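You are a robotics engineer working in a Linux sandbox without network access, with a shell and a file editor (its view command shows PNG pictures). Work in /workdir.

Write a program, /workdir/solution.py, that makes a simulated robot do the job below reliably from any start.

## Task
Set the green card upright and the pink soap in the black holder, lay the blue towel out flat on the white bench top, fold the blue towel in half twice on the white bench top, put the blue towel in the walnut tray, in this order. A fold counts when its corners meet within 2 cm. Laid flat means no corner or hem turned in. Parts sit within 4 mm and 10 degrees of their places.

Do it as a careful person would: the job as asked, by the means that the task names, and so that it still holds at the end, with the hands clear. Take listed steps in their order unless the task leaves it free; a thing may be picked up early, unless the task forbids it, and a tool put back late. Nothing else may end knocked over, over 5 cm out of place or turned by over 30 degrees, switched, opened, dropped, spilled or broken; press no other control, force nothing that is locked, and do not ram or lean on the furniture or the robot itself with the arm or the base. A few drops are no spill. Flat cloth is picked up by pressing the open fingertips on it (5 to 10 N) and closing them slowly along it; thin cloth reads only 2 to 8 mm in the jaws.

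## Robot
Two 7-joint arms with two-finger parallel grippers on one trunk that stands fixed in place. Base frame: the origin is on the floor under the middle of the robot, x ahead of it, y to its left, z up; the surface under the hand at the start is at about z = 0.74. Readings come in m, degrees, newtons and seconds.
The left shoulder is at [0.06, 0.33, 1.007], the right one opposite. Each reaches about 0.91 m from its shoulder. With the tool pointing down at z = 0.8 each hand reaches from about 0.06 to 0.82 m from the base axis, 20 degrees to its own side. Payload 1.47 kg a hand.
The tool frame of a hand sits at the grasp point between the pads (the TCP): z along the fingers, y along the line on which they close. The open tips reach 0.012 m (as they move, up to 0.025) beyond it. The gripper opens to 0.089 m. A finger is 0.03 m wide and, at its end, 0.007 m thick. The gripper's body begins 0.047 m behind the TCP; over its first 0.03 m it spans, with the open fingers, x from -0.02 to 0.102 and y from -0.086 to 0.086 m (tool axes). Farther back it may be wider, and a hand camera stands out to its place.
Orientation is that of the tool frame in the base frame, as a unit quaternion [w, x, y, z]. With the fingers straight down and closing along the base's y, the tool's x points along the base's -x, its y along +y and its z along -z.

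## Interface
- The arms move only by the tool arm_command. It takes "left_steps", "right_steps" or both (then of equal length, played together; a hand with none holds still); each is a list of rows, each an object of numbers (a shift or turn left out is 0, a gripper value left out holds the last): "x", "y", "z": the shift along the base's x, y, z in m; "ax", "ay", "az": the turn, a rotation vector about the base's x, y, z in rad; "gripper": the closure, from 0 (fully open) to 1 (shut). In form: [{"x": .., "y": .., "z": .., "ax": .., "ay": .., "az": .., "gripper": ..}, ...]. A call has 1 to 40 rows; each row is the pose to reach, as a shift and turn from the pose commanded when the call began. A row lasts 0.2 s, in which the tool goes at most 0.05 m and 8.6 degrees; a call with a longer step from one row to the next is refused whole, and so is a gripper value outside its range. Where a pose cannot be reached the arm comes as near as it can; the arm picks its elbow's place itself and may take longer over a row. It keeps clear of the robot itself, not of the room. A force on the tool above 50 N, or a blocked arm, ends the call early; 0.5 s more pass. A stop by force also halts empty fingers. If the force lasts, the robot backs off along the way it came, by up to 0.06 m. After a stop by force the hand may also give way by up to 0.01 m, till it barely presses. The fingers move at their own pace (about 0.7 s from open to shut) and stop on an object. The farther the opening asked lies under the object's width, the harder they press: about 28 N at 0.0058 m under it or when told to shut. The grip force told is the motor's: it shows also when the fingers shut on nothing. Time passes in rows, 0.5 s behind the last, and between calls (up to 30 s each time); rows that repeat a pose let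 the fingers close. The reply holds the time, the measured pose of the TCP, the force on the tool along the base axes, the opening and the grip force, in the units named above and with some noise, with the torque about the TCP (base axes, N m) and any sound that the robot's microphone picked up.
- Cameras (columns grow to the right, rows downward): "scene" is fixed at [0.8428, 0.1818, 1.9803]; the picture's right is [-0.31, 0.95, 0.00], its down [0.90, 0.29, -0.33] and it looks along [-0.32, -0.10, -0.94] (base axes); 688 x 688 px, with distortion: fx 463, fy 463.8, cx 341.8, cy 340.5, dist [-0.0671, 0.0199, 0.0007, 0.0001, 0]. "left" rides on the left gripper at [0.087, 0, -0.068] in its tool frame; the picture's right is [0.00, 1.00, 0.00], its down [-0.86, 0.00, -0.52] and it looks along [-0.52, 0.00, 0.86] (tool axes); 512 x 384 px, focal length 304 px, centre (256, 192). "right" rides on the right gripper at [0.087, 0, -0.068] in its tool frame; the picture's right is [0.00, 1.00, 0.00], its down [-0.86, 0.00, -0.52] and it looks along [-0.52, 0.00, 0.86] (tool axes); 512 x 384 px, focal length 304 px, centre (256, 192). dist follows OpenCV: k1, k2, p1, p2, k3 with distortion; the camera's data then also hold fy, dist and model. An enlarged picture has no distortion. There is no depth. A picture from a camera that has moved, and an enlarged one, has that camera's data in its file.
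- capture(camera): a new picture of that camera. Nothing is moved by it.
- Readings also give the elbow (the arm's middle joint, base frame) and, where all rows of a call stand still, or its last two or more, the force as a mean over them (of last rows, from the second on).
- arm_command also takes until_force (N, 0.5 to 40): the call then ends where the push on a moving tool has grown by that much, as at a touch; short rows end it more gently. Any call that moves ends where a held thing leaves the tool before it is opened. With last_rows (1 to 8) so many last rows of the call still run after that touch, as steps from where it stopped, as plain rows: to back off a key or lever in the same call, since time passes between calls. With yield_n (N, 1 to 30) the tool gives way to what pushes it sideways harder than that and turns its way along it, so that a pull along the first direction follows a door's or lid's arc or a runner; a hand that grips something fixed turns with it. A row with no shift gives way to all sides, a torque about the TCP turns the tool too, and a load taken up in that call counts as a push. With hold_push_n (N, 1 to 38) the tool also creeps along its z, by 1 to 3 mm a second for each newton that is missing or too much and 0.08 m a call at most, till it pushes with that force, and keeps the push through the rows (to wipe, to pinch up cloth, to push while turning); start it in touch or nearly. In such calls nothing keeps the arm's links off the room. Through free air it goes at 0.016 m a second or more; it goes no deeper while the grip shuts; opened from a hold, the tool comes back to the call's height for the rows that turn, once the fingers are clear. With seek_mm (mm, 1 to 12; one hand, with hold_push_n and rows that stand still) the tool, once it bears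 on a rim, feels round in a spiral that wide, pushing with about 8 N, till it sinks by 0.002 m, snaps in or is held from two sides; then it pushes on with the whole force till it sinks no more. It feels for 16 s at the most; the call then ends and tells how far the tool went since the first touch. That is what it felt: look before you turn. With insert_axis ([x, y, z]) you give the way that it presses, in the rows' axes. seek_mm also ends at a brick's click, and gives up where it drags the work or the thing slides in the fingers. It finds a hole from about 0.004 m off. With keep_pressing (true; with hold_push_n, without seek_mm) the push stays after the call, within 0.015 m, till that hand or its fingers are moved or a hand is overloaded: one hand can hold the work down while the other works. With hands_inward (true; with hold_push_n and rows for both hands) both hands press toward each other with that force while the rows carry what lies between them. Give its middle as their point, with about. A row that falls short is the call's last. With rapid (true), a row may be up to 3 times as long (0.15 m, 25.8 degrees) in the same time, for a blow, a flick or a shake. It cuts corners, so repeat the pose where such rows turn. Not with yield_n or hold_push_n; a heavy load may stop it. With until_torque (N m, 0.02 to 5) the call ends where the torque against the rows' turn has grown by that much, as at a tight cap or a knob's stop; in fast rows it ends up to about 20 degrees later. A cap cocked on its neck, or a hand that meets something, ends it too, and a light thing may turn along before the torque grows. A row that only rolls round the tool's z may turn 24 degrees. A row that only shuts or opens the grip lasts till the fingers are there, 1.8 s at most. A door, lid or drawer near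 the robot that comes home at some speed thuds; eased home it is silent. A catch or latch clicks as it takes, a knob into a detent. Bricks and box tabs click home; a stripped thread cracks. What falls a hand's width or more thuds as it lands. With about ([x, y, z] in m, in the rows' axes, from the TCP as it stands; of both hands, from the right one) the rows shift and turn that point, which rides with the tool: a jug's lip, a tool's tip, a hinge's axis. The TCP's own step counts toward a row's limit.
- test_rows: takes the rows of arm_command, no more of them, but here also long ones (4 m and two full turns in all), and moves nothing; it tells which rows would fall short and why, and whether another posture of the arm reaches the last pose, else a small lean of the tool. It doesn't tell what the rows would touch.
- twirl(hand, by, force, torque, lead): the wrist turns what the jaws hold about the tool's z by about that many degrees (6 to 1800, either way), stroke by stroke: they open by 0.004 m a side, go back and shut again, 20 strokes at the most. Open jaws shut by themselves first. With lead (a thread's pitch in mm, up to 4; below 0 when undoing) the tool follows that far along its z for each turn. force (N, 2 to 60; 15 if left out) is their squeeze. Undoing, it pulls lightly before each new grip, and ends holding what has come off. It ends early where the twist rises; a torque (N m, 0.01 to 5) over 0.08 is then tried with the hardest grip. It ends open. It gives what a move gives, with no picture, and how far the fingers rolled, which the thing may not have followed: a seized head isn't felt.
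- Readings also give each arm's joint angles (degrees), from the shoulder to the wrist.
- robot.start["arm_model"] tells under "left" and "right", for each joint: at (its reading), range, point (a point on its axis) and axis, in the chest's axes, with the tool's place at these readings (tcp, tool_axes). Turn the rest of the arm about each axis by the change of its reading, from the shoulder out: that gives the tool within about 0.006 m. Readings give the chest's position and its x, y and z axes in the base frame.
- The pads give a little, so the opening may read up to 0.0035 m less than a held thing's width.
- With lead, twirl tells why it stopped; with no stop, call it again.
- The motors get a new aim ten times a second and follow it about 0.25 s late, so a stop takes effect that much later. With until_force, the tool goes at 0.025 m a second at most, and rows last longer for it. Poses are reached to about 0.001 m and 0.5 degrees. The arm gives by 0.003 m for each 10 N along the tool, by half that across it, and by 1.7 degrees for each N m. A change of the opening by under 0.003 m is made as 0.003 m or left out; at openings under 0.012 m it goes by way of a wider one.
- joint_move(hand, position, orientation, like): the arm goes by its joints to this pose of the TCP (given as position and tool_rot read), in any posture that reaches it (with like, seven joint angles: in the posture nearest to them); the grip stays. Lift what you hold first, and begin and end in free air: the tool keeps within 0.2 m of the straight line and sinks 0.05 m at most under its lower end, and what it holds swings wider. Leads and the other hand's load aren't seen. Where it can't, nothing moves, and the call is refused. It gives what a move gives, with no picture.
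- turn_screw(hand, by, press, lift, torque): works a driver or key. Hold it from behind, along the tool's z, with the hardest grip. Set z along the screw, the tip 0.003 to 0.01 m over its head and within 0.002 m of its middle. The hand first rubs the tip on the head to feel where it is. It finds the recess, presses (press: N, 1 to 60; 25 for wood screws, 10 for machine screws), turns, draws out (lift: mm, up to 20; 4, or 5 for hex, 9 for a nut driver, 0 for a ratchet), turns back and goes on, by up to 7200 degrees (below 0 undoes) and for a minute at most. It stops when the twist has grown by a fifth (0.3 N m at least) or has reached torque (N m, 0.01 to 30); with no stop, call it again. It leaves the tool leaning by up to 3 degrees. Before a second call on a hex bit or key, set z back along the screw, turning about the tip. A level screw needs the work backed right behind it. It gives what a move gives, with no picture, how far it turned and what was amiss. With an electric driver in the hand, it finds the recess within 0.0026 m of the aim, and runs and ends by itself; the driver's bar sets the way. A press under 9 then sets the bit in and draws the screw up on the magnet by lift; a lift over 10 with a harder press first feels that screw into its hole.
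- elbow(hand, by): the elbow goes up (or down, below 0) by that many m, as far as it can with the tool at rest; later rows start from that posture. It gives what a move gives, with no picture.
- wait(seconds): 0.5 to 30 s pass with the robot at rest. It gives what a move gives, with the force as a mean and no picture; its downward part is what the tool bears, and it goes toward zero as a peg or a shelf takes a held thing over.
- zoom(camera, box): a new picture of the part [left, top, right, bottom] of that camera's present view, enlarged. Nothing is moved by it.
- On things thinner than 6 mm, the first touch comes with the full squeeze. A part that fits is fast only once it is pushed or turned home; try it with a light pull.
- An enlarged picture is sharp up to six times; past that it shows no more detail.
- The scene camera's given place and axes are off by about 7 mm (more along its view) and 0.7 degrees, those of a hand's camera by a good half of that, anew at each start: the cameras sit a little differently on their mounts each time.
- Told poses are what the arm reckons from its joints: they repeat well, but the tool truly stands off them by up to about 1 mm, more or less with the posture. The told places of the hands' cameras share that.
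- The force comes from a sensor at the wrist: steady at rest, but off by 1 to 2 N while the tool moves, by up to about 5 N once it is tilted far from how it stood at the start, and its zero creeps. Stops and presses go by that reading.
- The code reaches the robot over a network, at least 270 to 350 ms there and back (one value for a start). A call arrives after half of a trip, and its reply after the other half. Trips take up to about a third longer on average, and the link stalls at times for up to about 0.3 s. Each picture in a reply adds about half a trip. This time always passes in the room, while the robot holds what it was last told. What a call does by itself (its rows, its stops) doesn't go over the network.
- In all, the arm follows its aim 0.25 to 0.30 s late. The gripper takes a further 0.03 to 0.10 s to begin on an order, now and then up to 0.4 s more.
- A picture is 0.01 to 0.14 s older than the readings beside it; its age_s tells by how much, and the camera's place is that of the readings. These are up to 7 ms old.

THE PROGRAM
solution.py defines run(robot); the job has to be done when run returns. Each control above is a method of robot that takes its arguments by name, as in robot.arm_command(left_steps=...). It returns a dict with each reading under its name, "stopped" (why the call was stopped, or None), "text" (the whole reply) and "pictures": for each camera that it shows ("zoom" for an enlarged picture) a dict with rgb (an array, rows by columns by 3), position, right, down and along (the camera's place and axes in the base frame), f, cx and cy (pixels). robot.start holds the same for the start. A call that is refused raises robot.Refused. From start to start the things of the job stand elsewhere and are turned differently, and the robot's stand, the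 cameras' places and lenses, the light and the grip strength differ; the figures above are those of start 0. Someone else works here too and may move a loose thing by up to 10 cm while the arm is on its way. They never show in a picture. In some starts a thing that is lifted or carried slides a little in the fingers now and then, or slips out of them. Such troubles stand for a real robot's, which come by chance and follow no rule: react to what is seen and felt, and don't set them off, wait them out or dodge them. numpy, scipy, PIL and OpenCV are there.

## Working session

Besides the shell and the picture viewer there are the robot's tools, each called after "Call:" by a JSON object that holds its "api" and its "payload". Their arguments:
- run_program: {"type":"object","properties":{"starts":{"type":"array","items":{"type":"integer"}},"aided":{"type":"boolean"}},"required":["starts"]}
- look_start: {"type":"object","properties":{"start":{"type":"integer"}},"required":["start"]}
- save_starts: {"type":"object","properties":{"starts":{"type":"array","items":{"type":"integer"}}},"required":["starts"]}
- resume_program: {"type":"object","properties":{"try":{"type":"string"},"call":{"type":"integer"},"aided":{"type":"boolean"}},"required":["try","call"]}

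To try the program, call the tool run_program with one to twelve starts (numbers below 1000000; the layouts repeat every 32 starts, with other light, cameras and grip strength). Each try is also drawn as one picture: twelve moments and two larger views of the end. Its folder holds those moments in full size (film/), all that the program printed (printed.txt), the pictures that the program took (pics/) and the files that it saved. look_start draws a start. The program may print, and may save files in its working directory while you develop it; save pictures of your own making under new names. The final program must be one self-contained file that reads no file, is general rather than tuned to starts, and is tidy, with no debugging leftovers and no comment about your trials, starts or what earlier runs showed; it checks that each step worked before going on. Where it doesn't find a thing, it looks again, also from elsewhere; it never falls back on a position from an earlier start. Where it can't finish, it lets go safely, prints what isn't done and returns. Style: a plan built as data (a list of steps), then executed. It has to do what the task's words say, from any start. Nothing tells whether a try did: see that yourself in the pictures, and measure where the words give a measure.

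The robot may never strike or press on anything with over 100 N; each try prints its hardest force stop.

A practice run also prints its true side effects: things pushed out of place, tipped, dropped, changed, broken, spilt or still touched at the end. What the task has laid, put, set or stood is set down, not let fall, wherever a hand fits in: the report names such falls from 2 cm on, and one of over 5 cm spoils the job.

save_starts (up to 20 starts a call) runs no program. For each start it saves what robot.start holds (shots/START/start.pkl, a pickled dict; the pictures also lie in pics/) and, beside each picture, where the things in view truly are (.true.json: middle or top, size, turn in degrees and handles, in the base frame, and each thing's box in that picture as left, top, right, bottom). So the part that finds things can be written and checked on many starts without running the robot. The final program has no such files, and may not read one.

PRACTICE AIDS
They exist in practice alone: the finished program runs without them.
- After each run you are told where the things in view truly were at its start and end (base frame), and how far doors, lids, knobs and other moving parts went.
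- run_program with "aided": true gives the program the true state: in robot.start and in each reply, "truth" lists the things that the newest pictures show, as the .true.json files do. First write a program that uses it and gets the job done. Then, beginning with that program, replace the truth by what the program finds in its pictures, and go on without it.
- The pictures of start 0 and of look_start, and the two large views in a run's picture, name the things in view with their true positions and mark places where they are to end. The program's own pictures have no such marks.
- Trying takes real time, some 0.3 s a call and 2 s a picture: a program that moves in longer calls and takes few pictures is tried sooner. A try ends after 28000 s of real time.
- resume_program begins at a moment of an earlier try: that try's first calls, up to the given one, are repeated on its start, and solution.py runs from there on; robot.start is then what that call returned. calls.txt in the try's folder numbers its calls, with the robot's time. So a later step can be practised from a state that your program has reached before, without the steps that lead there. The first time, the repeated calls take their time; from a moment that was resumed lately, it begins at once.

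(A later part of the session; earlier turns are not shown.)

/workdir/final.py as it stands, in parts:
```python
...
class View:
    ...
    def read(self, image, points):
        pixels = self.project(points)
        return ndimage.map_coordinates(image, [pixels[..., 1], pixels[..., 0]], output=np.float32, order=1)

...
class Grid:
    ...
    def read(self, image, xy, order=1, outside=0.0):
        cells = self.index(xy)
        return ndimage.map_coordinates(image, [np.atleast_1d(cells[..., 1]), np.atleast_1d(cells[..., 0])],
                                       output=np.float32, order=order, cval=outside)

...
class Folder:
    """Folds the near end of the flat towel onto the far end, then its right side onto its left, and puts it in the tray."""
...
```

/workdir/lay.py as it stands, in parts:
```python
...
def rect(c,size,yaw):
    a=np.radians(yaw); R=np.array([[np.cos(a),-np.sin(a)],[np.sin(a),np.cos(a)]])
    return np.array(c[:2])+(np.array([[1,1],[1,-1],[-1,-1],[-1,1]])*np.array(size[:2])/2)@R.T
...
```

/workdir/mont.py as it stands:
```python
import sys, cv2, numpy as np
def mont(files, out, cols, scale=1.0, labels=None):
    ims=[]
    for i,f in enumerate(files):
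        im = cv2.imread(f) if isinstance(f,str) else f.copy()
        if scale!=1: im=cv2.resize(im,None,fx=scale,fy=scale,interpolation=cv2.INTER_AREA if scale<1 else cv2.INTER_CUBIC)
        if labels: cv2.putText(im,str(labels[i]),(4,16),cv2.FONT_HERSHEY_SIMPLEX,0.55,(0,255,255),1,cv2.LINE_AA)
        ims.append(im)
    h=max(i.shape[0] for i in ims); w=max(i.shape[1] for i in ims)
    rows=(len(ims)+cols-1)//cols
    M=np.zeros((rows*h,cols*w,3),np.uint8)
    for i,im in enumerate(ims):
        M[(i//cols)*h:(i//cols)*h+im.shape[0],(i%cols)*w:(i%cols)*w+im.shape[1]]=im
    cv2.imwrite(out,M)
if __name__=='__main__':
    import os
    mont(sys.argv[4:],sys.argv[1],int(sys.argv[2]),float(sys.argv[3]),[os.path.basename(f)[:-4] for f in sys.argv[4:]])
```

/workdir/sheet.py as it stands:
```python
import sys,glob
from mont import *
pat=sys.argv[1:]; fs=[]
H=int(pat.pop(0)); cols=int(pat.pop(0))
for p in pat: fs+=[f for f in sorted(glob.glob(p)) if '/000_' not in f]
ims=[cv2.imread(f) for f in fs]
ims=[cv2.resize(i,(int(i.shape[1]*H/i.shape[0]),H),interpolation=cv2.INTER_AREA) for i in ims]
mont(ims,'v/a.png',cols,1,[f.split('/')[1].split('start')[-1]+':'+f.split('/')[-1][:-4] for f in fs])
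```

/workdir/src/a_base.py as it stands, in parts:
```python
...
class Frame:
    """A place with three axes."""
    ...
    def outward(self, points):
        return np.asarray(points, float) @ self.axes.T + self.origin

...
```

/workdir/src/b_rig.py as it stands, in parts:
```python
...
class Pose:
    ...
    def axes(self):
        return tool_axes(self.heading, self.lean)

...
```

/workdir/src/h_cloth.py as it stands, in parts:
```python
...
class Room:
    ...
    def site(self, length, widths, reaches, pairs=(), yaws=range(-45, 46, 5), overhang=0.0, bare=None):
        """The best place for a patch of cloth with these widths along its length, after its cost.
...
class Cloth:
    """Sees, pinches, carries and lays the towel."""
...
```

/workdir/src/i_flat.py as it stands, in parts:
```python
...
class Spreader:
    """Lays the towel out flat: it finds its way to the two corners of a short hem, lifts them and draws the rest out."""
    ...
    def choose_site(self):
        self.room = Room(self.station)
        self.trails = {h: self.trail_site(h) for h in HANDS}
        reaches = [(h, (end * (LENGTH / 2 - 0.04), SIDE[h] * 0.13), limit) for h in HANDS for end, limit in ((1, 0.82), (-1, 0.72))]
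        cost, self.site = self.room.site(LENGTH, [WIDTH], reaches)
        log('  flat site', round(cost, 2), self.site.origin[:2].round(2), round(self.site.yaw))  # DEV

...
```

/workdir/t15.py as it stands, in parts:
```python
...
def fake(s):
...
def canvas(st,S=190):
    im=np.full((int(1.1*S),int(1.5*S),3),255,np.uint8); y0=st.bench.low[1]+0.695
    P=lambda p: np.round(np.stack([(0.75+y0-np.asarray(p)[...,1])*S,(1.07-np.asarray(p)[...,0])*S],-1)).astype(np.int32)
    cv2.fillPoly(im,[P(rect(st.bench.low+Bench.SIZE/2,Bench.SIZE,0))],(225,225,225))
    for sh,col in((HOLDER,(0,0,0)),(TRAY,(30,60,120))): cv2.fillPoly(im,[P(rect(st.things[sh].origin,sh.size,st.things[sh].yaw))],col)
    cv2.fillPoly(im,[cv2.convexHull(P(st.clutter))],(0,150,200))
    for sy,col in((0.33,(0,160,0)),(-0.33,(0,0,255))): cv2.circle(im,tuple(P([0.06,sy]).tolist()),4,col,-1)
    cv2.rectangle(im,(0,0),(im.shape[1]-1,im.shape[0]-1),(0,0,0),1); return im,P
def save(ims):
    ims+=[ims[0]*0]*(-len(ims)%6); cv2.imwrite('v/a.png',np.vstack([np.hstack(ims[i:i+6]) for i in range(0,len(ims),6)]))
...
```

```bash
cd /workdir; grep -l share_out t*.py; f=$(grep -l share_out t*.py | tail -1); cat $f; echo; sed -n 1,30p t15.py
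```

```text
t20.py
exec(open('/workdir/t15.py').read().split("if __name__")[0])
for s in range(32):
    st=fake(s); c=Cloth(st); S=Spreader(c); S.choose_site(); F=Folder(c); site=S.site; way=site.axes[:2,0]
    pull=F.pull(site.outward([(-0.22,0.147,0),(-0.22,-0.147,0)])[:,:2],way)+0.01
    T=Frame(site.origin-site.axes[:,0]*pull,site.axes)
    K=lambda p,e: Corner(T.outward((*p,0))[:2],[T.axes[:2,:2]@x for x in e])
    L=[]
    def log(*a): L.append(a)
    F.share_out(K((0.005,-0.15),[(1,0),(0,1)]),K((0.22,-0.15),[(-1,0),(0,1)]),T.axes[:2,1])
    o=L[-1][1]; raised=max([l[2] for l in L if l[0]=='  raised'],default=0)
    def log(*a): pass
    tw=T@Frame.level((0.112,0.003,0),0); opts=[]
    for hand in HANDS:
        cost,facing=c.approach(hand,F.crease_pinch(tw)); path=F.carrying(hand,facing,tw,F.LIFT)+F.carrying(hand,facing,F.bed(tw),F.LAY)
        opts.append((round(float(cost+sum(c.effort(hand,p) for p in path)+3*(hand=='left')),1),hand,[round(p.lean@tw.axes[:2,0]) for p in path]))
    print(s,'site',site.origin[:2].round(2),round(site.yaw),'pull %.2f'%pull,'f2 %.1f'%o[0],o[1][0][0],o[2],'raised %.3f'%raised,*min(opts))

exec(open('/workdir/dev.py').read())
from lay import layout, rect
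import sys
def log(*a): pass
START=pickle.load(open('shots/0/start.pkl','rb'))
class FakeRobot:
    class Refused(Exception): pass
    def __init__(s): s.start=dict(START)
def fake(s):
    T=layout(s); st=_Station.__new__(_Station); st.rig=Rig(FakeRobot()); st.eyes=None
    st.bench=Bench.__new__(Bench); st.bench.low=np.array(T['white bench top']['top'][:2])-Bench.SIZE/2
    tr=T.get('walnut tray') or T['tray']; c=tr.get('centre',tr.get('top')); H=T['black holder']; G=T['green card']
    st.things={HOLDER:Frame.level(at_height(H['centre'],TOP),H['yaw']),TRAY:Frame.level(at_height(c,TOP),tr['yaw'] if abs(wrap(tr['yaw'],180))<45 else tr['yaw']+90)}
    rc=np.array(G['centre'][:2])+0.042*direction(G['yaw']+90)
    if 'oak card rack' in T: rc=T['oak card rack']['centre']
    st.clutter=Frame.level(at_height(rc,TOP),G['yaw']).outward([(x,y,0) for x in np.arange(-0.05,0.051,0.006) for y in np.arange(-0.063,0.064,0.006)])[:,:2]
    st.held={}; st.pinching={}; st.heap=np.zeros((0,2)); return st
def canvas(st,S=190):
    im=np.full((int(1.1*S),int(1.5*S),3),255,np.uint8); y0=st.bench.low[1]+0.695
    P=lambda p: np.round(np.stack([(0.75+y0-np.asarray(p)[...,1])*S,(1.07-np.asarray(p)[...,0])*S],-1)).astype(np.int32)
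    cv2.fillPoly(im,[P(rect(st.bench.low+Bench.SIZE/2,Bench.SIZE,0))],(225,225,225))
    for sh,col in((HOLDER,(0,0,0)),(TRAY,(30,60,120))): cv2.fillPoly(im,[P(rect(st.things[sh].origin,sh.size,st.things[sh].yaw))],col)
    cv2.fillPoly(im,[cv2.convexHull(P(st.clutter))],(0,150,200))
    for sy,col in((0.33,(0,160,0)),(-0.33,(0,0,255))): cv2.circle(im,tuple(P([0.06,sy]).tolist()),4,col,-1)
    cv2.rectangle(im,(0,0),(im.shape[1]-1,im.shape[0]-1),(0,0,0),1); return im,P
def save(ims):
    ims+=[ims[0]*0]*(-len(ims)%6); cv2.imwrite('v/a.png',np.vstack([np.hstack(ims[i:i+6]) for i in range(0,len(ims),6)]))
if __name__=='__main__':
    ims=[]
    for s in range(32):
```

```bash
cd /workdir; time python3 t20.py 2>&1 | cut -c1-150
```

```text
0 site [ 0.62 -0.  ] 0 pull 0.19 f2 6.7 l 0 raised 0.000 24.0 right [0, 12, 12, 11, 3]
1 site [0.56 0.02] 0 pull 0.16 f2 6.5 l 0 raised 0.000 24.0 right [0, -15, -15, -14, -4]
2 site [ 0.51 -0.05] 0 pull 0.11 f2 6.5 l 0 raised 0.000 23.6 right [0, -1, -1, -1, 0]
3 site [0.51 0.01] 0 pull 0.11 f2 6.5 l 0 raised 0.000 23.7 right [0, 9, 9, 8, 2]
4 site [ 0.51 -0.05] 0 pull 0.11 f2 6.5 l 0 raised 0.000 23.6 right [0, -7, -7, -6, -2]
5 site [0.55 0.03] 0 pull 0.15 f2 6.4 l 0 raised 0.000 23.8 right [0, 13, 13, 12, 3]
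6 site [0.57 0.19] -10 pull 0.15 f2 6.4 r 0 raised 0.000 26.8 left [0, -1, -1, -1, 0]
7 site [0.57 0.28] -10 pull 0.15 f2 11.3 r 0 raised 0.004 26.7 left [0, 3, 3, 2, 1]
8 site [ 0.6  -0.06] -15 pull 0.02 f2 37.6 l 0 raised 0.032 24.4 right [11, 20, 20, 18, 5]
9 site [0.59 0.28] -10 pull 0.17 f2 25.0 r 12 raised 0.020 26.7 left [0, 1, 1, 1, 0]
10 site [0.52 0.19] -5 pull 0.11 f2 5.9 r 0 raised 0.000 27.2 left [0, 5, 5, 5, 1]
11 site [ 0.62 -0.12] 0 pull 0.19 f2 14.8 l 0 raised 0.000 23.6 right [0, 1, 1, 1, 0]
12 site [ 0.53 -0.1 ] 5 pull 0.12 f2 27.7 l 0 raised 0.020 23.7 right [0, 6, 6, 5, 2]
13 site [ 0.57 -0.  ] 0 pull 0.17 f2 6.6 l 0 raised 0.000 23.7 right [0, 3, 3, 2, 1]
14 site [ 0.62 -0.02] 0 pull 0.19 f2 11.5 l 0 raised 0.016 24.7 right [0, 5, -9, -8, -2]
15 site [ 0.51 -0.08] 0 pull 0.11 f2 6.6 l 0 raised 0.000 23.9 right [0, 9, 9, 8, 2]
16 site [ 0.62 -0.  ] 0 pull 0.19 f2 6.7 l 0 raised 0.000 23.7 right [0, 9, 9, 8, 2]
17 site [ 0.58 -0.1 ] 5 pull 0.17 f2 16.8 l 0 raised 0.000 23.8 right [0, 9, 9, 8, 2]
18 site [0.55 0.07] 0 pull 0.15 f2 6.0 r 6 raised 0.000 23.9 right [0, 17, 17, 16, 5]
19 site [ 0.52 -0.08] 5 pull 0.11 f2 9.0 l 6 raised 0.004 24.1 right [0, 13, 13, 12, 3]
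20 site [ 0.62 -0.04] 0 pull 0.19 f2 6.6 l 0 raised 0.000 23.7 right [0, 10, 10, 10, 3]
21 site [0.59 0.12] 0 pull 0.19 f2 5.8 r 6 raised 0.000 23.7 right [3, 9, 9, 8, 2]
22 site [ 0.51 -0.04] 0 pull 0.11 f2 6.6 l 0 raised 0.000 24.2 right [0, 18, 18, 16, 5]
23 site [ 0.63 -0.04] 0 pull 0.20 f2 16.4 l 12 raised 0.020 23.5 right [0, -3, -3, -3, -1]
24 site [0.6  0.04] -10 pull 0.18 f2 7.4 l 6 raised 0.000 23.7 right [0, 12, 12, 11, 3]
25 site [0.55 0.03] 0 pull 0.15 f2 6.4 l 0 raised 0.000 23.7 right [0, 10, 10, 9, 3]
26 site [0.54 0.08] 0 pull 0.14 f2 5.8 r 6 raised 0.000 23.8 right [0, 1, 1, 1, 0]
27 site [ 0.57 -0.23] 0 pull 0.17 f2 183.2 l 0 raised 0.000 23.6 right [0, -1, -1, -1, 0]
28 site [0.52 0.15] -5 pull 0.11 f2 6.1 r 0 raised 0.000 25.4 right [16, 3, 3, 2, 1]
29 site [ 0.65 -0.35] 15 pull 0.19 f2 654.0 l 0 raised 0.000 24.2 right [0, -7, -7, -6, -2]
30 site [ 0.67 -0.06] 0 pull 0.19 f2 9.0 l 0 raised 0.000 24.2 right [0, 15, 15, 14, 4]
31 site [0.52 0.3 ] -5 pull 0.11 f2 9.6 r 0 raised 0.000 27.1 left [0, 8, 8, 7, 2]
real	0m50.676s
user	0m57.028s
sys	0m0.689s
```

```bash
cd /workdir; cat > t27.py <<'EOF'
exec(open('/workdir/t15.py').read().split("if __name__")[0])
ims=[]
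for s in (27,29,8,12,9,17,23,7,11,14,31,6):
    st=fake(s); c=Cloth(st); S=Spreader(c); S.choose_site(); F=Folder(c); site=S.site; way=site.axes[:2,0]
    pull=F.pull(site.outward([(-0.22,0.147,0),(-0.22,-0.147,0)])[:,:2],way)+0.01
    T=Frame(site.origin-site.axes[:,0]*pull,site.axes)
    im,P=canvas(st,230)
    cv2.polylines(im,[P(rect(site.origin,(0.44,0.295),site.yaw))],True,(255,150,0),1)
    cv2.polylines(im,[P(rect(T.outward((0.11,0,0)),(0.22,0.295),site.yaw))],True,(255,0,0),2)
    for sy,col in((0.33,(0,160,0)),(-0.33,(0,0,255))): cv2.circle(im,tuple(P([0.06,sy]).tolist()),int(0.7*230),col,1); cv2.circle(im,tuple(P([0.06,sy]).tolist()),int(0.85*230),col,1)
    cv2.putText(im,str(s),(5,20),0,0.7,(0,0,0),2); ims.append(im)
save(ims)
EOF
python3 t27.py
```

```text
(no output)
```

View /workdir/v/a.png

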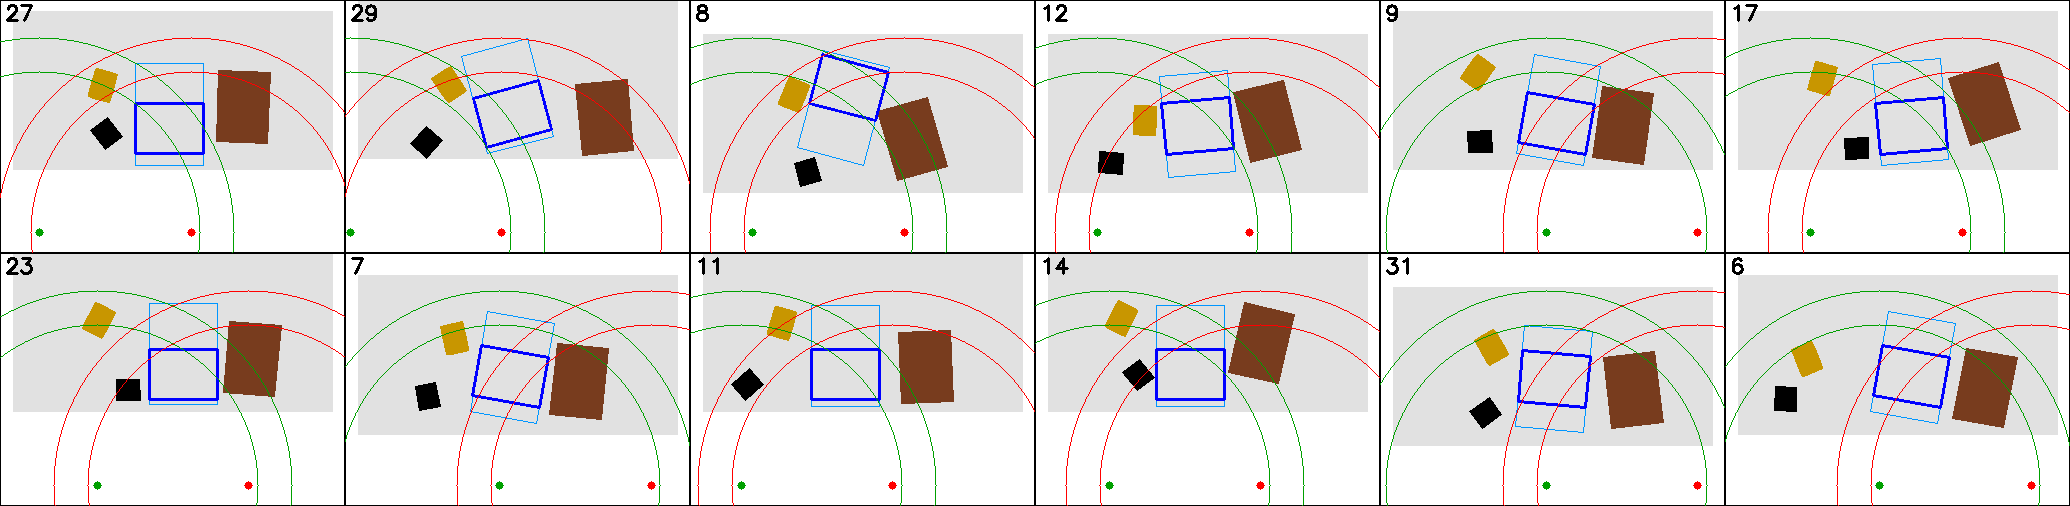

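Call:
{"api": "run_program", "payload": {"starts": [6,9,12,8], "aided": true}}

```text
start 6: the program ran to its end; ended at 542 s after 232 calls; force stops 0; side effects: none; picture: runs/113_start6/film.png
truly, at the start (base frame, m): black holder middle [0.438, 0.737, 0.755], turned -2.0 degrees; green card middle [0.573, 0.628, 0.783], turned -68.0 degrees; pink soap middle [0.443, 0.549, 0.749], turned 114.0 degrees; blue towel middle [0.423, 0.304, 0.759], its own corners [[0.36, 0.277, 0.743], [0.473, 0.202, 0.743], [0.539, 0.447, 0.743], [0.292, 0.318, 0.764]], 32% lying open; white bench top top [0.629, 0.25, 0.74], turned -90.0 degrees; tray top [0.485, -0.129, 0.745], turned -101.0 degrees; walnut tray middle [0.485, -0.129, 0.752], turned -101.0 degrees; cream card middle [0.612, 0.643, 0.783], turned -68.0 degrees; oak card rack middle [0.612, 0.643, 0.751], turned -68.0 degrees; red card middle [0.65, 0.659, 0.783], turned -68.0 degrees
truly, at the end (base frame, m): black holder middle [0.438, 0.737, 0.755], turned -2.0 degrees; green card middle [0.44, 0.769, 0.791], turned 177.0 degrees; pink soap middle [0.438, 0.72, 0.765], turned -2.0 degrees; blue towel middle [0.548, 0.274, 0.753], its own corners [[0.662, 0.344, 0.752], [0.662, 0.323, 0.748], [0.663, 0.32, 0.743], [0.661, 0.331, 0.766]], 27% lying open; white bench top top [0.629, 0.25, 0.74], turned -90.0 degrees; tray top [0.485, -0.129, 0.745], turned -101.0 degrees; cream card middle [0.611, 0.643, 0.783], turned -68.0 degrees; oak card rack middle [0.611, 0.643, 0.751], turned -68.0 degrees; red card middle [0.65, 0.659, 0.783], turned -68.0 degrees

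start 9: the program ran to its end; ended at 532 s after 257 calls; force stops 0; side effects: none; picture: runs/113_start9/film.png
truly, at the start (base frame, m): black holder middle [0.455, 0.617, 0.755], turned -88.0 degrees; green card middle [0.721, 0.649, 0.783], turned -125.0 degrees; pink soap middle [0.481, 0.729, 0.749], turned -147.0 degrees; blue towel middle [0.595, 0.305, 0.762], its own corners [[0.529, 0.284, 0.743], [0.642, 0.208, 0.743], [0.679, 0.441, 0.743], [0.498, 0.257, 0.777]], 27% lying open; white bench top top [0.679, 0.3, 0.74], turned -90.0 degrees; tray top [0.526, -0.005, 0.745], turned -98.0 degrees; walnut tray middle [0.526, -0.005, 0.752], turned -98.0 degrees
truly, at the end (base frame, m): black holder middle [0.455, 0.617, 0.755], turned -88.0 degrees; green card middle [0.487, 0.617, 0.791], turned -89.0 degrees; pink soap middle [0.437, 0.616, 0.765], turned -88.0 degrees; blue towel middle [0.593, 0.274, 0.744], its own corners [[0.354, 0.164, 0.743], [0.401, 0.454, 0.748], [0.783, 0.396, 0.759], [0.732, 0.105, 0.756]], 94% lying open; white bench top top [0.679, 0.3, 0.74], turned -90.0 degrees; tray top [0.526, -0.005, 0.745], turned -98.0 degrees
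trouble: the green card does not go into the holder
trouble: the green card does not go into the holder

start 12: the program ran to its end; ended at 498 s after 233 calls; force stops 0; side effects: none; picture: runs/113_start12/film.png
truly, at the start (base frame, m): black holder middle [0.364, 0.272, 0.755], turned -94.0 degrees; green card middle [0.506, 0.123, 0.783], turned -92.0 degrees; pink soap middle [0.357, 0.103, 0.749], turned 146.0 degrees; blue towel middle [0.419, -0.049, 0.759], its own corners [[0.351, -0.05, 0.743], [0.442, -0.155, 0.743], [0.532, 0.068, 0.743], [0.29, -0.029, 0.758]], 31% lying open; white bench top top [0.579, -0.15, 0.74], turned -90.0 degrees; tray top [0.545, -0.408, 0.745], turned -76.0 degrees; walnut tray middle [0.545, -0.408, 0.752], turned -76.0 degrees; cream card middle [0.548, 0.122, 0.783], turned -92.0 degrees; red card middle [0.59, 0.121, 0.783], turned -92.0 degrees; oak card rack middle [0.548, 0.122, 0.751], turned -92.0 degrees
truly, at the end (base frame, m): black holder middle [0.364, 0.272, 0.755], turned -94.0 degrees; green card middle [0.396, 0.27, 0.791], turned -94.0 degrees; pink soap middle [0.347, 0.274, 0.765], turned -94.0 degrees; blue towel middle [0.491, -0.1, 0.763], its own corners [[0.509, -0.198, 0.746], [0.428, -0.077, 0.742], [0.397, -0.119, 0.743], [0.521, -0.178, 0.743]], 23% lying open; white bench top top [0.579, -0.15, 0.74], turned -90.0 degrees; tray top [0.559, -0.373, 0.745], turned -69.0 degrees; walnut tray middle [0.559, -0.373, 0.752], turned -69.0 degrees
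trouble: stopped in row 6 (right hand): the held thing left the tool; the commanded pose is now the measured one

start 8: the program ran to its end; ended at 259 s after 150 calls; force stops 0; side effects: none; picture: runs/113_start8/film.png
truly, at the start (base frame, m): black holder middle [0.326, 0.091, 0.755], turned -164.0 degrees; green card middle [0.62, 0.163, 0.783], turned -112.0 degrees; pink soap middle [0.343, 0.241, 0.749], turned -42.0 degrees; blue towel middle [0.399, -0.127, 0.76], its own corners [[0.321, -0.125, 0.744], [0.418, -0.237, 0.743], [0.548, -0.019, 0.743], [0.27, -0.084, 0.75]], 33% lying open; white bench top top [0.579, -0.15, 0.74], turned -90.0 degrees; tray top [0.468, -0.366, 0.745], turned -74.0 degrees; cream card middle [0.659, 0.148, 0.783], turned -112.0 degrees; oak card rack middle [0.659, 0.148, 0.751], turned -112.0 degrees; red card middle [0.698, 0.132, 0.783], turned -112.0 degrees; walnut tray middle [0.468, -0.366, 0.752], turned -74.0 degrees
truly, at the end (base frame, m): 
trouble: the black holder does not stay in view
trouble: the pink soap is not in the hand
trouble: stopped in row 3 (left hand): the held thing left the tool; the commanded pose is now the measured one
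trouble: the pink soap is not in the hand
trouble: stopped in row 1 (left hand): the held thing left the tool; the commanded pose is now the measured one
not done: set the pink soap in the black holder
not done: lay the blue towel out flat
not done: fold the blue towel in half
not done: fold the blue towel in half again
not done: put the blue towel in the walnut tray
```

```bash
cd /workdir; grep -v -E 'survey' runs/113_start8/log.txt | sed -E 's/ +/ /g' | cut -c1-150; echo; sed -n '1,/STEP 2/p' runs/113_start9/log.txt | sed -E 's/ +/ /g' | cut -c1-150 | head -60
```

```text
[0 rt0] CK 0 STEP 0 get ready
[22 rt19] CK 13 STEP 1 set the green card upright in the 
true up -1.1531537411321127 [ 0.23 -0.207 0.0008]
in hand 1.0 [ 0.2496 -0.3064 72.6743] [0.2584 0.1695 0.0026]
in hand 1.0 [ 1.8021 0.4727 72.4287] [-0.0463 0.1804 -0.0053]
 err(tool axes) held [ 1.1806 0.1096 -0.7751] holder [ 0.2119 -0.2844 -0.0001]
lowered [-0.5337 -0.3312 1.2859] [0.3 0. 1. ] stopped in row 13 (l
seated green card 0.9776119402985075 [ 1.726 -0.7316 0.602 ] 1.5243437778080098 -0.06070601323506253
[78 rt67] CK 43 STEP 2 set the pink soap in the black hol
in hand 0.8219104473407451 [-0.0818 0.1743 27.8331] [ 0.6767 -0.135 -0.0077]
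in hand 0.7242337740384616 [ 2.047 0.1602 30.9251] [ 0.4923 -0.0539 -0.0083]
 err(tool axes) held [ 0.5794 0.3622 -1.6995] holder [-0.3101 0.4074 0.0011]
lowered [-0.4008 0.7636 4.1278] [-0.1 0. -0.4] stopped in row 6 (le
TROUBLE the black holder does not stay in view
FAILED set the pink soap in the black holder
[160 rt152] CK 93 STEP 2 set the pink soap in the black hol
in hand 0.0 [ 2.047 0.1602 31.592 ] [0. 0. 0.]
TROUBLE the pink soap is not in the hand
FAILED set the pink soap in the black holder
[193 rt183] CK 114 STEP 2 set the pink soap in the black hol
in hand 0.6273208618164062 [-0.866 1.2101 30.7352] [ 0.3614 2.5546 -0.0457]
TROUBLE stopped in row 3 (left hand): the held thing left the tool; the commanded pose is now the measured one
FAILED set the pink soap in the black holder
[211 rt197] CK 124 STEP 2 set the pink soap in the black hol
in hand 0.0 [ 1.2302 0. 31.119 ] [0. 0. 0.]
TROUBLE the pink soap is not in the hand
FAILED set the pink soap in the black holder
[223 rt206] CK 132 STEP 2 set the pink soap in the black hol
in hand 0.6307692307692307 [-0.3313 1.5847 31.4813] [ 0.1821 2.498 -0.0615]
TROUBLE stopped in row 1 (left hand): the held thing left the tool; the commanded pose is now the measured one
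FAILED set the pink soap in the black holder
lowered [ 4.5715 -0.6826 13.4026] [-2.4 -0.4 8.9] stopped in row 1 (le
[259 rt232] END ['set the pink soap in the black holder', 'lay the blue towel out flat', 'fold the blue towel in half', 'fold the blue towel in half a

[0 rt0] CK 0 STEP 0 get ready
 survey {'tray': [513, 2], 'lder': [441, 626], 'soap': [468, 738], 'card': [709, 658]}
 survey {'tray': [513, 2], 'lder': [441, 626], 'soap': [468, 738], 'card': [709, 658]}
[21 rt19] CK 13 STEP 1 set the green card upright in the 
true up -1.509765078332978 [-0.551 -0.4166 -0.0007]
in hand 0.96875 [-6.2558 1.9032 72.4564] [-1.3861 0.3146 0.1664]
in hand 1.0 [-5.3914 0.0154 72.6603] [ 1.1488 -0.1472 -0.0524]
 err(tool axes) held [0.3511 0.4149 0.9981] holder [-1.1442 -0.3385 -0.1362]
lowered [ 0.5285 0.2086 11.5608] [-0.4 0.4 0.1] stopped in row 7 (le
in hand 1.0 [-6.1588 0.5142 72.4642] [ 0.0333 -0.0035 -0.012 ]
 err(tool axes) held [-0.4845 0.8057 1.008 ] holder [-1.24 -0.1192 -0.1565]
lowered [ 0.3945 -0.0454 12.0313] [0. 0.2 0.1] stopped in row 6 (le
in hand 1.0 [-5.7457 0.2387 72.445 ] [-0.1435 0.0224 0.0236]
 err(tool axes) held [-0.6204 0.0522 1.5383] holder [-1.232 -0.3588 -0.1523]
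lowered [ 0.0896 0.0679 12.9071] [0. 0.4 0.1] stopped in row 5 (le
in hand 1.0 [-5.7675 0.1895 72.4207] [ 0.2118 -0.0824 -0.0457]
 err(tool axes) held [-0.5682 0.0605 0.9118] holder [-1.2265 -0.4215 -0.1507]
lowered [-0.1719 0.0669 12.9105] [0.2 0.4 0.4] stopped in row 5 (le
in hand 1.0 [-5.533 0.1891 72.353 ] [-0.2089 0.1125 0.0695]
 err(tool axes) held [-0.1812 0.1594 1.7817] holder [-1.0981 -0.5641 -0.1349]
lowered [ 0.4132 0.4999 13.0299] [0.1 0.3 0.4] stopped in row 6 (le
TROUBLE the green card does not go into the holder
 survey {'tray': [526, -8], 'soap': [481, 729], 'lder': [455, 616]}
FAILED set the green card upright in the black holder
[97 rt87] CK 64 STEP 1 set the green card upright in the 
in hand 1.0 [-5.7011 -0.2207 72.3157] [ 0.2998 -0.0715 -0.0352]
 err(tool axes) held [-0.5413 0.1946 0.4759] holder [-1.1775 -0.1567 -0.1537]
lowered [ 0.2942 0.7449 11.8495] [ 0. 0. -0.1] stopped in row 7 (le
in hand 1.0 [-5.5351 0.6446 72.2279] [-0.3399 0.0366 0.0514]
 err(tool axes) held [0.0338 0.7415 0.9539] holder [-0.9812 0.0321 -0.127 ]
lowered [-0.3632 0.3455 11.9475] [-0.5 0.5 0.1] stopped in row 7 (le
in hand 1.0 [-5.9579 0.4848 72.1013] [ 0.1566 -0.0137 -0.008 ]
 err(tool axes) held [-0.5665 0.555 0.5198] holder [-1.0977 -0.2233 -0.1346]
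lowered [ 0.0273 -0.3877 13.2037] [0.1 0.1 0.3] stopped in row 5 (le
in hand 1.0 [-5.5729 0.1235 72.0901] [ 0.0229 -0.0207 -0.0002]
 err(tool axes) held [-0.5915 0.3149 0.5364] holder [-1.1256 -0.244 -0.145 ]
lowered [ 0.2869 -0.1149 13.1674] [ 0.3 -0.1 -0.1] stopped in row 6 (le
in hand 1.0 [-5.8082 0.2759 71.9421] [-0.0953 0.035 0.0385]
 err(tool axes) held [-0.1821 0.2734 0.5975] holder [-1.2456 -0.4153 -0.1516]
lowered [ 0.5213 -0.0497 13.5946] [ 0. 0.6 -0.1] stopped in row 5 (le
TROUBLE the green card does not go into the holder
 survey {'tray': [526, -8], 'soap': [481, 729], 'lder': [454, 616]}
FAILED set the green card upright in the black holder
[146 rt136] CK 102 STEP 1 set the green card upright in the 
in hand 1.0 [-6.0128 -0.3457 71.9092] [ 0.3137 -0.1039 -0.0603]
 err(tool axes) held [-0.5755 0.5006 -0.198 ] holder [-1.2487 -0.2705 -0.1567]
lowered [-0.0902 0.0856 -0.8115] [0.1 0.3 0.4] stopped in row 13 (l
 survey {'tray': [526, -8], 'card': [487, 616], 'lder': [455, 616], 'soap': [481, 728]}
seated green card 1.0 [ 0.6729 -0.6695 1.1331] 0.9644002400895321 -0.3257468775658765
[171 rt157] CK 116 STEP 2 set the pink soap in the black hol
```

```bash
cd /workdir; sed -n '/STEP 2/,/STEP 3/p' runs/112_start14/log.txt | grep -v survey | sed -E 's/ +/ /g' | cut -c1-120; grep -n -A22 '^class Holder' src/d_shape.py; tail -8 src/d_shape.py | cut -c1-200; ls runs/113_start8/pics/*.png | wc -l; python3 sheet.py 250 8 $(ls runs/113_start8/pics/*.png | sed -n '30,200p' | awk 'NR%2==0' | head -32)
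```

```text
[108 rt97] CK 59 STEP 2 set the pink soap in the black hol
in hand 0.0 [-3.1964 -6.8322 27.7021] [-0.071 0.1815 -0.001 ]
TROUBLE the pink soap is not in the hand
FAILED set the pink soap in the black holder
[124 rt112] CK 70 STEP 2 set the pink soap in the black hol
in hand 0.8512163602388823 [-0.0385 0.0401 26.6046] [ 0.9479 -0.2653 0.0047]
TROUBLE stopped in row 3 (left hand): the held thing left the tool; the commanded pose is now the measured one
FAILED set the pink soap in the black holder
[143 rt128] CK 80 STEP 2 set the pink soap in the black hol
in hand 0.0 [ 0. -0. 28.5] [0. 0. 0.]
TROUBLE the pink soap is not in the hand
FAILED set the pink soap in the black holder
[156 rt140] CK 88 STEP 2 set the pink soap in the black hol
in hand 0.8623143122746394 [ 0.211 -0.5278 26.8626] [ 0.8441 -0.3629 0.0116]
in hand 0.8 [ 0.4061 -0.3233 26.6989] [ 0.9631 -0.3282 0.0153]
 err(tool axes) held [-0.1467 -0.7515 -0.8688] holder [ 0.1319 -0.7732 -0.0054]
lowered [ 0.0793 -0.334 3.572 ] [-0.2 -0.3 0.1] stopped in row 6 (le
in hand 0.7615384615384615 [ 0.9935 -0.1467 28.7451] [ 0.5464 -0.0996 -0.0028]
 err(tool axes) held [ 0.9544 -1.1284 -1.723 ] holder [-0.1241 -0.7448 -0.0027]
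lowered [ 0.5209 -0.0258 2.0534] [-0.8 -0.2 0.3] stopped in row 8 (le
seated pink soap 1.0 [ 0.8459 -0.0767 2.9364] 0.16679730388415046 0.8037462755659988
[205 rt188] CK 116 STEP 3 lay the blue towel out flat
158:class Holder(Shape):
159-    """A dark plate with a slot between two bars, and a pale recess with a rim."""
160-
161-    SLOT = np.array([0.0, 0.0322, 0.016])
162-    RECESS = np.array([0.0, -0.018, 0.016])
163-    FLOOR = Hollow("recess", [RECESS + [(-0.0286, -0.0186, 0.0), (0.0286, 0.0186, 0.006)]], None)
164-    REACHES = (0.008, 0.006, 0.004, 0.003, 0.002, 0.002)
165-
166-    def find(self, view, z, bench, last=None):
167-        frame = super().find(view, z, bench, last)
168-        if not frame or view.read(pinkness(view), frame.outward([self.RECESS]))[0] > 0.3:
169-            return frame
170-        closer, share = self.FLOOR.fit(view, frame, view.shade, self.LEVEL[:5] + (0.01,))
171-        return closer if share > 0.7 else frame
172-
173-    def pattern(self, xy):
174-        """1 where the holder is dark from above, 0 in the recess and around it."""
175-        plate, recess = np.abs(xy) < self.size[:2] / 2, np.abs(xy - self.RECESS[:2]) < [0.028, 0.018]
176-        return (plate.all(-1) & ~recess.all(-1)).astype(np.float32)
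177-
178-    def likeness(self, view, frame, colour):
179-        xy = np.array(list(product(np.arange(-0.064, 0.066, 0.004), np.arange(-0.058, 0.06, 0.004))))
180-        points = frame.outward(np.insert(xy, 2, 0.018, axis=1))
HOLDER = Holder("black holder", [[(-0.052, -0.046, 0.0), (0.052, 0.046, 0.016)],
                                 [(-0.052, 0.0184, 0.0), (0.052, 0.046, 0.03)],
                                 [(-0.033, -0.041, 0.016), (0.033, 0.005, 0.022)]], darkness, period=360, enough=0.3)
CARD = Shape("green card", [[(-0.045, -0.001, 0.0), (0.045, 0.001, 0.07)]], greenness)
SLOTTED_CARD = Shape("green card", [[(-0.045, -0.001, 0.014), (0.045, 0.001, 0.07)]], greenness)
SUNK_SOAP = Shape("pink soap", [[(-0.0275, -0.0175, 0.002), (0.0275, 0.0175, 0.019)]], pinkness, rounding=0.003)
SOAP = Shape("pink soap", [[(-0.0275, -0.0175, 0.0), (0.0275, 0.0175, 0.019)]], pinkness, rounding=0.003)
TRAY = Shape("walnut tray", [[(-0.155, -0.1125, 0.0), (0.155, 0.1125, 0.024)]], brownness, enough=0.3)
74
```

View /workdir/v/a.png

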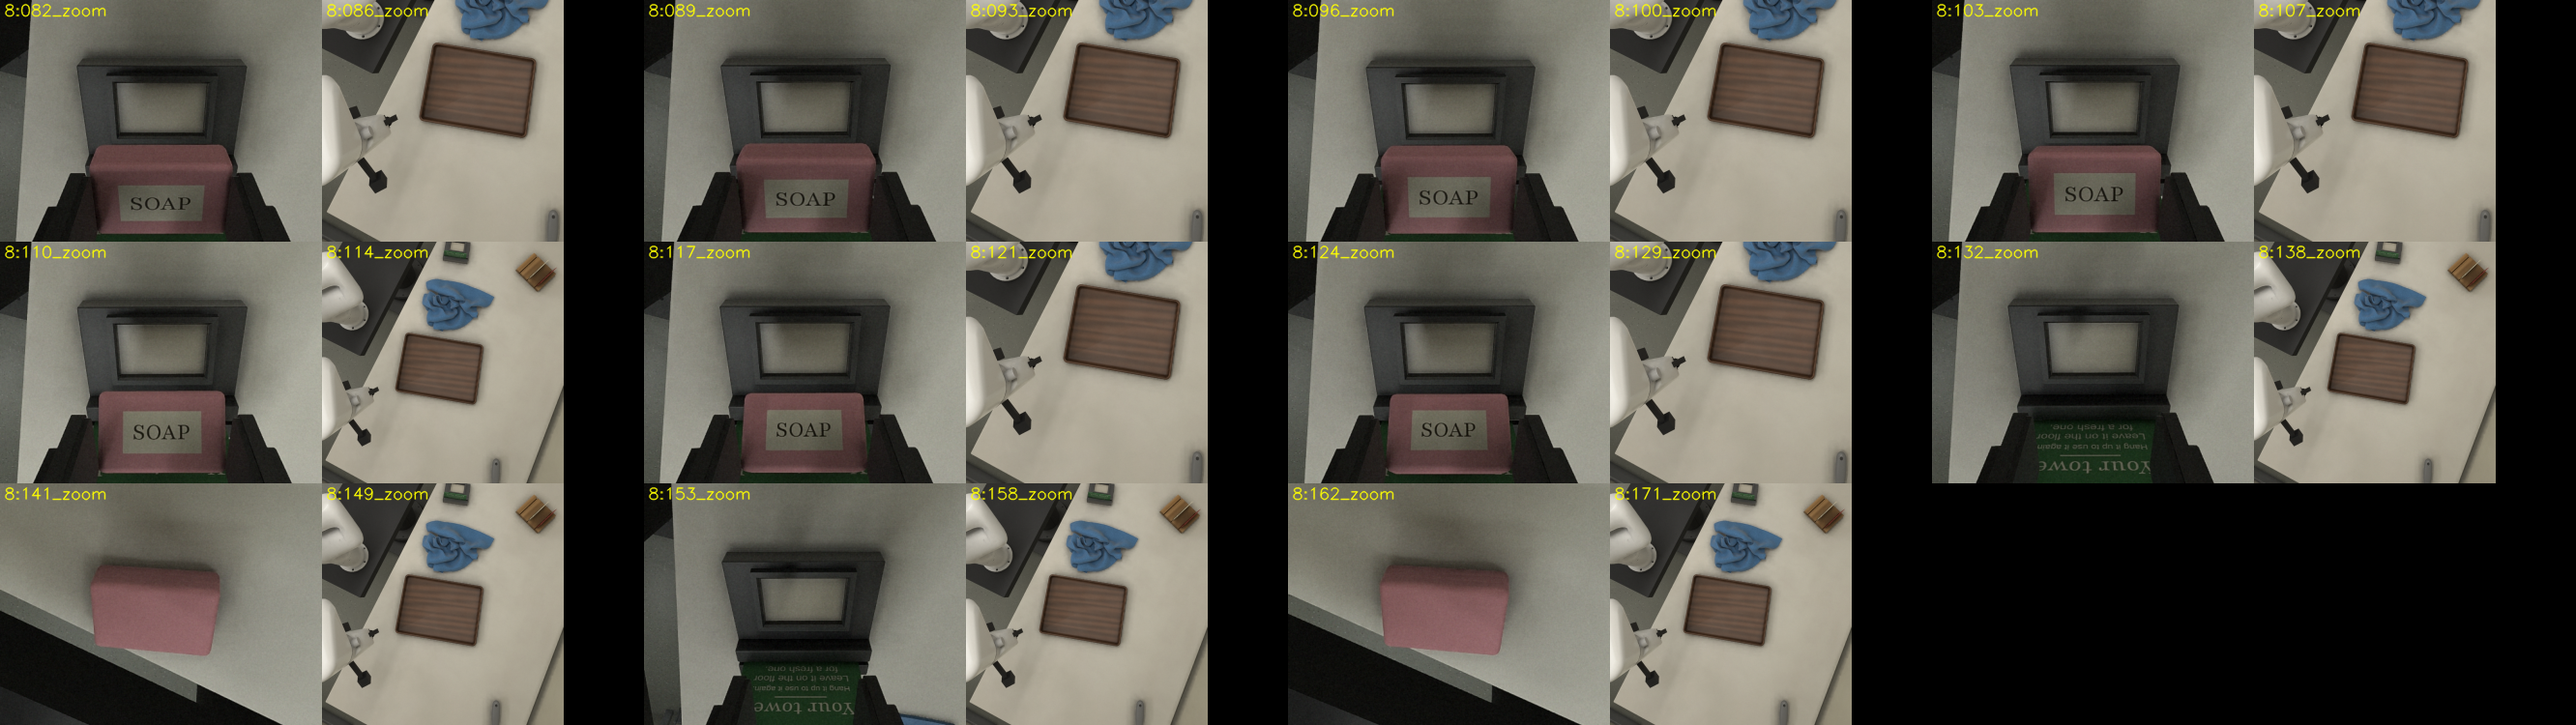

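```bash
cd /workdir; sed -n 1,196p src/d_shape.py
```

```text
# ---------------------------------------------------------------- rigid things

def pinkness(view):
    hue = np.clip(np.minimum(view.red / 0.3, (view.blue + 0.07) / 0.12), 0.0, 1.0) * (view.red < 0.7)
    return hue * np.clip(view.shade / 0.45, 0.0, 1.0) ** 2


def greenness(view):
    return np.clip(np.minimum(0.05 - view.red, -view.blue) / 0.28, 0.0, 1.0)


def blueness(view):
    return np.clip(np.minimum((view.blue - view.red) / 0.66, view.blue / 0.25), 0.0, 1.0)


def darkness(view):
    return np.clip(1.3 * (1.0 - view.shade), 0.0, None)


def brownness(view):
    return np.clip((view.red - view.blue) / 0.28, 0.0, 1.0)


def ray_hits(eye, points, box):
    spans = (box[:, None] - eye) / (points - eye + 1e-12)
    return spans.min(0).max(1) < spans.max(0).min(1)


class Shape:
    """A rigid thing as a set of boxes, with the colour that sets it off."""

    LEVEL = (0.05, 0.05, 1e-5, 1e-5, 1e-5, 1.0)
    REACHES = (0.016, 0.012, 0.008, 0.004, 0.003, 0.002, 0.002)

    def __init__(self, name, boxes, colour, rounding=0.0, period=180, enough=0.5):
        self.name, self.colour = name, colour
        self.rounding, self.period, self.enough = rounding, period, enough
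        self.boxes = np.array(boxes, float)
        self.bounds = np.array([self.boxes[:, 0].min(0), self.boxes[:, 1].max(0)])
        self.size = self.bounds[1] - self.bounds[0]
        self.edges = [self.box_edges(box + [[rounding], [-rounding]]) for box in self.boxes]

    def corners(self, frame, margin=0.0):
        return frame.outward(box_corners(self.bounds + [[-margin, -margin, 0.0], [margin, margin, 0.0]]))

    def points(self, frame):
        return frame.outward(np.vstack([edges[0] for edges in self.edges]))

    def box_edges(self, box):
        """Points along a box's edges, each with the normals of the two faces that meet there."""
        rows = []
        for axis, i, j in product(range(3), (0, 1), (0, 1)):
            first, second = (axis + 1) % 3, (axis + 2) % 3
            count = max(3, int(40 * (box[1, axis] - box[0, axis]) / self.size.max()))
            for along in np.linspace(box[0, axis], box[1, axis], count + 2)[1:-1]:
                row = np.zeros((3, 3))
                row[0, [axis, first, second]] = along, box[i, first], box[j, second]
                row[1, first], row[2, second] = 2 * i - 1, 2 * j - 1
                rows.append(row)
        return np.array(rows).transpose(1, 0, 2)

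    def outline(self, view, frame):
        """Points of the outline as the camera sees it, and their outward normals, in the thing's own axes."""
        eye = frame.inward(view.position)
        found = []
        for index, (points, first, second) in enumerate(self.edges):
            a, b = np.sum((points - eye) * first, 1), np.sum((points - eye) * second, 1)
            normals = first * np.abs(b)[:, None] + second * np.abs(a)[:, None]
            normals /= np.linalg.norm(normals, axis=1, keepdims=True) + 1e-12
            points = points + self.rounding * normals
            keep = a * b < 0
            for other in np.delete(self.boxes, index, 0):
                keep &= ~ray_hits(eye, points + 0.0005 * normals, other)
            found.append(np.hstack([points, normals])[keep])
        return np.hsplit(np.vstack(found), 2)

    def fit(self, view, frame, image, freedom=LEVEL):
        """Draws the outline onto the picture's edges. Returns the frame and the share of the outline that lies on them."""
        pixel = np.linalg.norm(frame.origin - view.position) / view.focal[0]
        moved, share = np.zeros(6), 0.0
        for reach in self.REACHES:
            points, normals = self.outline(view, frame)
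            count = max(4, int(2 * reach / pixel))
            offsets = np.arange(-count - 2, count + 3) * pixel / 2
            lines = frame.outward(points[:, None] + offsets[:, None] * normals[:, None])
            profile, seen = view.read(image, lines), view.read(view.clear, lines) > 0.99
            fall = (profile[:, :-4] - profile[:, 4:]) * (seen[:, :-4] & seen[:, 4:])
            offsets, rows = offsets[2:-2], np.arange(len(points))
            best = offsets[np.argmax(fall * (1 - 0.4 * np.abs(offsets) / offsets[-1]), 1)]
            peak = np.maximum(fall, 0) ** 2 * (np.abs(offsets - best[:, None]) < 1.6 * pixel) + 1e-12
            gaps = peak @ offsets / peak.sum(1)
            strength = np.clip((fall[rows, np.searchsorted(offsets, best)] - 0.06) / 0.12, 0.0, 1.0)
            if strength.sum() < 8:
                return frame, 0.0
            slopes = np.hstack([normals, np.cross(points, normals)])
            step, stiffness = np.zeros(6), (0.001 / np.array(freedom)) ** 2
            for scale in (reach, reach / 3, max(reach / 6, pixel)):
                weights = strength / (1 + ((gaps - slopes @ step) / scale) ** 2)
                step = np.linalg.solve(slopes.T * weights @ slopes + np.diag(stiffness),
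                                       slopes.T @ (weights * gaps) - stiffness * moved)
            frame, moved = frame @ Frame(step[:3], turn(step[3:])), moved + step
            on_edge = strength * (np.abs(gaps - slopes @ step) < max(0.001, 1.2 * pixel))
            share = on_edge.sum() / max(seen[:, count + 2].sum(), 0.35 * len(points))
        return frame, share

    def likeness(self, view, frame, colour):
        """How well the picture's colours suit the thing in that place, up to 1."""
        points = frame.outward(np.random.default_rng(0).uniform(*self.bounds, (200, 3)))
        seen = view.read(view.clear, points) > 0.99
        return min(1.0, view.read(colour, points)[seen].sum() / max(seen.sum(), 60) / 0.4)

    def guesses(self, view, colour, z, bench):
        """Frames on the picture's patches that have about this thing's colour and size."""
        labels = cv2.connectedComponents(cv2.dilate(((colour > 0.5) * view.clear).astype(np.uint8), None))[1]
        for label, part in enumerate(ndimage.find_objects(labels), 1):
            pixels = np.argwhere(labels[part] == label)[:, ::-1] + [part[1].start, part[0].start]
            if len(pixels) < 30:
                continue
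            places = view.onto(pixels, z + self.bounds[:, 2].mean())[:, :2]
            places = places[(bench.margin(places) > 0.008) & (view.rays(pixels)[:, 2] < 0)]
            if len(places) < 30:
                continue
            middle, sides, angle = cv2.minAreaRect(places.astype(np.float32))
            if 0.5 < max(sides) / self.size.max() < 1.9:
                yield from (Frame.level(at_height(middle, z), angle + yaw) for yaw in (0, 90))

    def find(self, view, z, bench, last=None):
        """The thing's frame where it shows in the picture, standing on the level z, or None."""
        colour = self.colour(view)
        guesses = [Frame.level(at_height(last.origin, z), last.yaw)] if last else []
        best, best_share = None, self.enough
        for guess in guesses + list(self.guesses(view, colour, z, bench)):
            frame, share = self.fit(view, guess, colour)
            share *= self.likeness(view, frame, colour)
            if share > best_share and bench.margin(frame.origin) > 0.02:
                best, best_share = frame, share
        return best


class Hollow(Shape):
    """The floor of a hollow, as far as its rim lets it show."""

    REACHES = (0.009, 0.006, 0.003, 0.002)

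    def outline(self, view, frame):
        eye, found = frame.inward(view.position), []
        for axis, side in product((0, 1), (0, 1)):
            normal = (2 * side - 1) * np.eye(3)[axis]
            line = np.linspace(*self.bounds, 24)[3:-3]
            line[:, axis] = self.bounds[side, axis]
            line[:, 2] = self.bounds[int((eye - line[0]) @ normal > 0), 2]
            found += [np.r_[point, normal] for point in line]
        return np.hsplit(np.array(found), 2)


class Holder(Shape):
    """A dark plate with a slot between two bars, and a pale recess with a rim."""

    SLOT = np.array([0.0, 0.0322, 0.016])
    RECESS = np.array([0.0, -0.018, 0.016])
    FLOOR = Hollow("recess", [RECESS + [(-0.0286, -0.0186, 0.0), (0.0286, 0.0186, 0.006)]], None)
    REACHES = (0.008, 0.006, 0.004, 0.003, 0.002, 0.002)

    def find(self, view, z, bench, last=None):
        frame = super().find(view, z, bench, last)
        if not frame or view.read(pinkness(view), frame.outward([self.RECESS]))[0] > 0.3:
            return frame
        closer, share = self.FLOOR.fit(view, frame, view.shade, self.LEVEL[:5] + (0.01,))
        return closer if share > 0.7 else frame

    def pattern(self, xy):
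        """1 where the holder is dark from above, 0 in the recess and around it."""
        plate, recess = np.abs(xy) < self.size[:2] / 2, np.abs(xy - self.RECESS[:2]) < [0.028, 0.018]
        return (plate.all(-1) & ~recess.all(-1)).astype(np.float32)

    def likeness(self, view, frame, colour):
        xy = np.array(list(product(np.arange(-0.064, 0.066, 0.004), np.arange(-0.058, 0.06, 0.004))))
        points = frame.outward(np.insert(xy, 2, 0.018, axis=1))
        seen = view.read(view.clear, points) > 0.99
        if seen.mean() < 0.3:
            return 0.0
        return min(1.0, np.corrcoef(self.pattern(xy[seen]), view.read(colour, points[seen]))[0, 1] / 0.75) ** 3

    def guesses(self, view, colour, z, bench):
        grid = Grid(bench.low - 0.05, bench.high + 0.05, 0.003)
        laid, seen = grid.from_above(view, z + 0.018, np.where(view.clear, colour, np.float32(0.5)))
        laid = np.where(seen & (bench.margin(grid.places(seen | True)) > 0).reshape(grid.shape), laid, 0.2)
        square = np.dstack(np.meshgrid(*[np.arange(-23, 24) * grid.cell] * 2))
        peaks = []
        for yaw in range(0, 360, 10):
            template = self.pattern(square @ turn(UP * math.radians(yaw))[:2, :2])
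            match = cv2.matchTemplate(laid.astype(np.float32), template, cv2.TM_CCOEFF)
            match *= np.maximum(cv2.matchTemplate(laid.astype(np.float32), template, cv2.TM_CCOEFF_NORMED), 0)
            _, score, _, cell = cv2.minMaxLoc(match)
```

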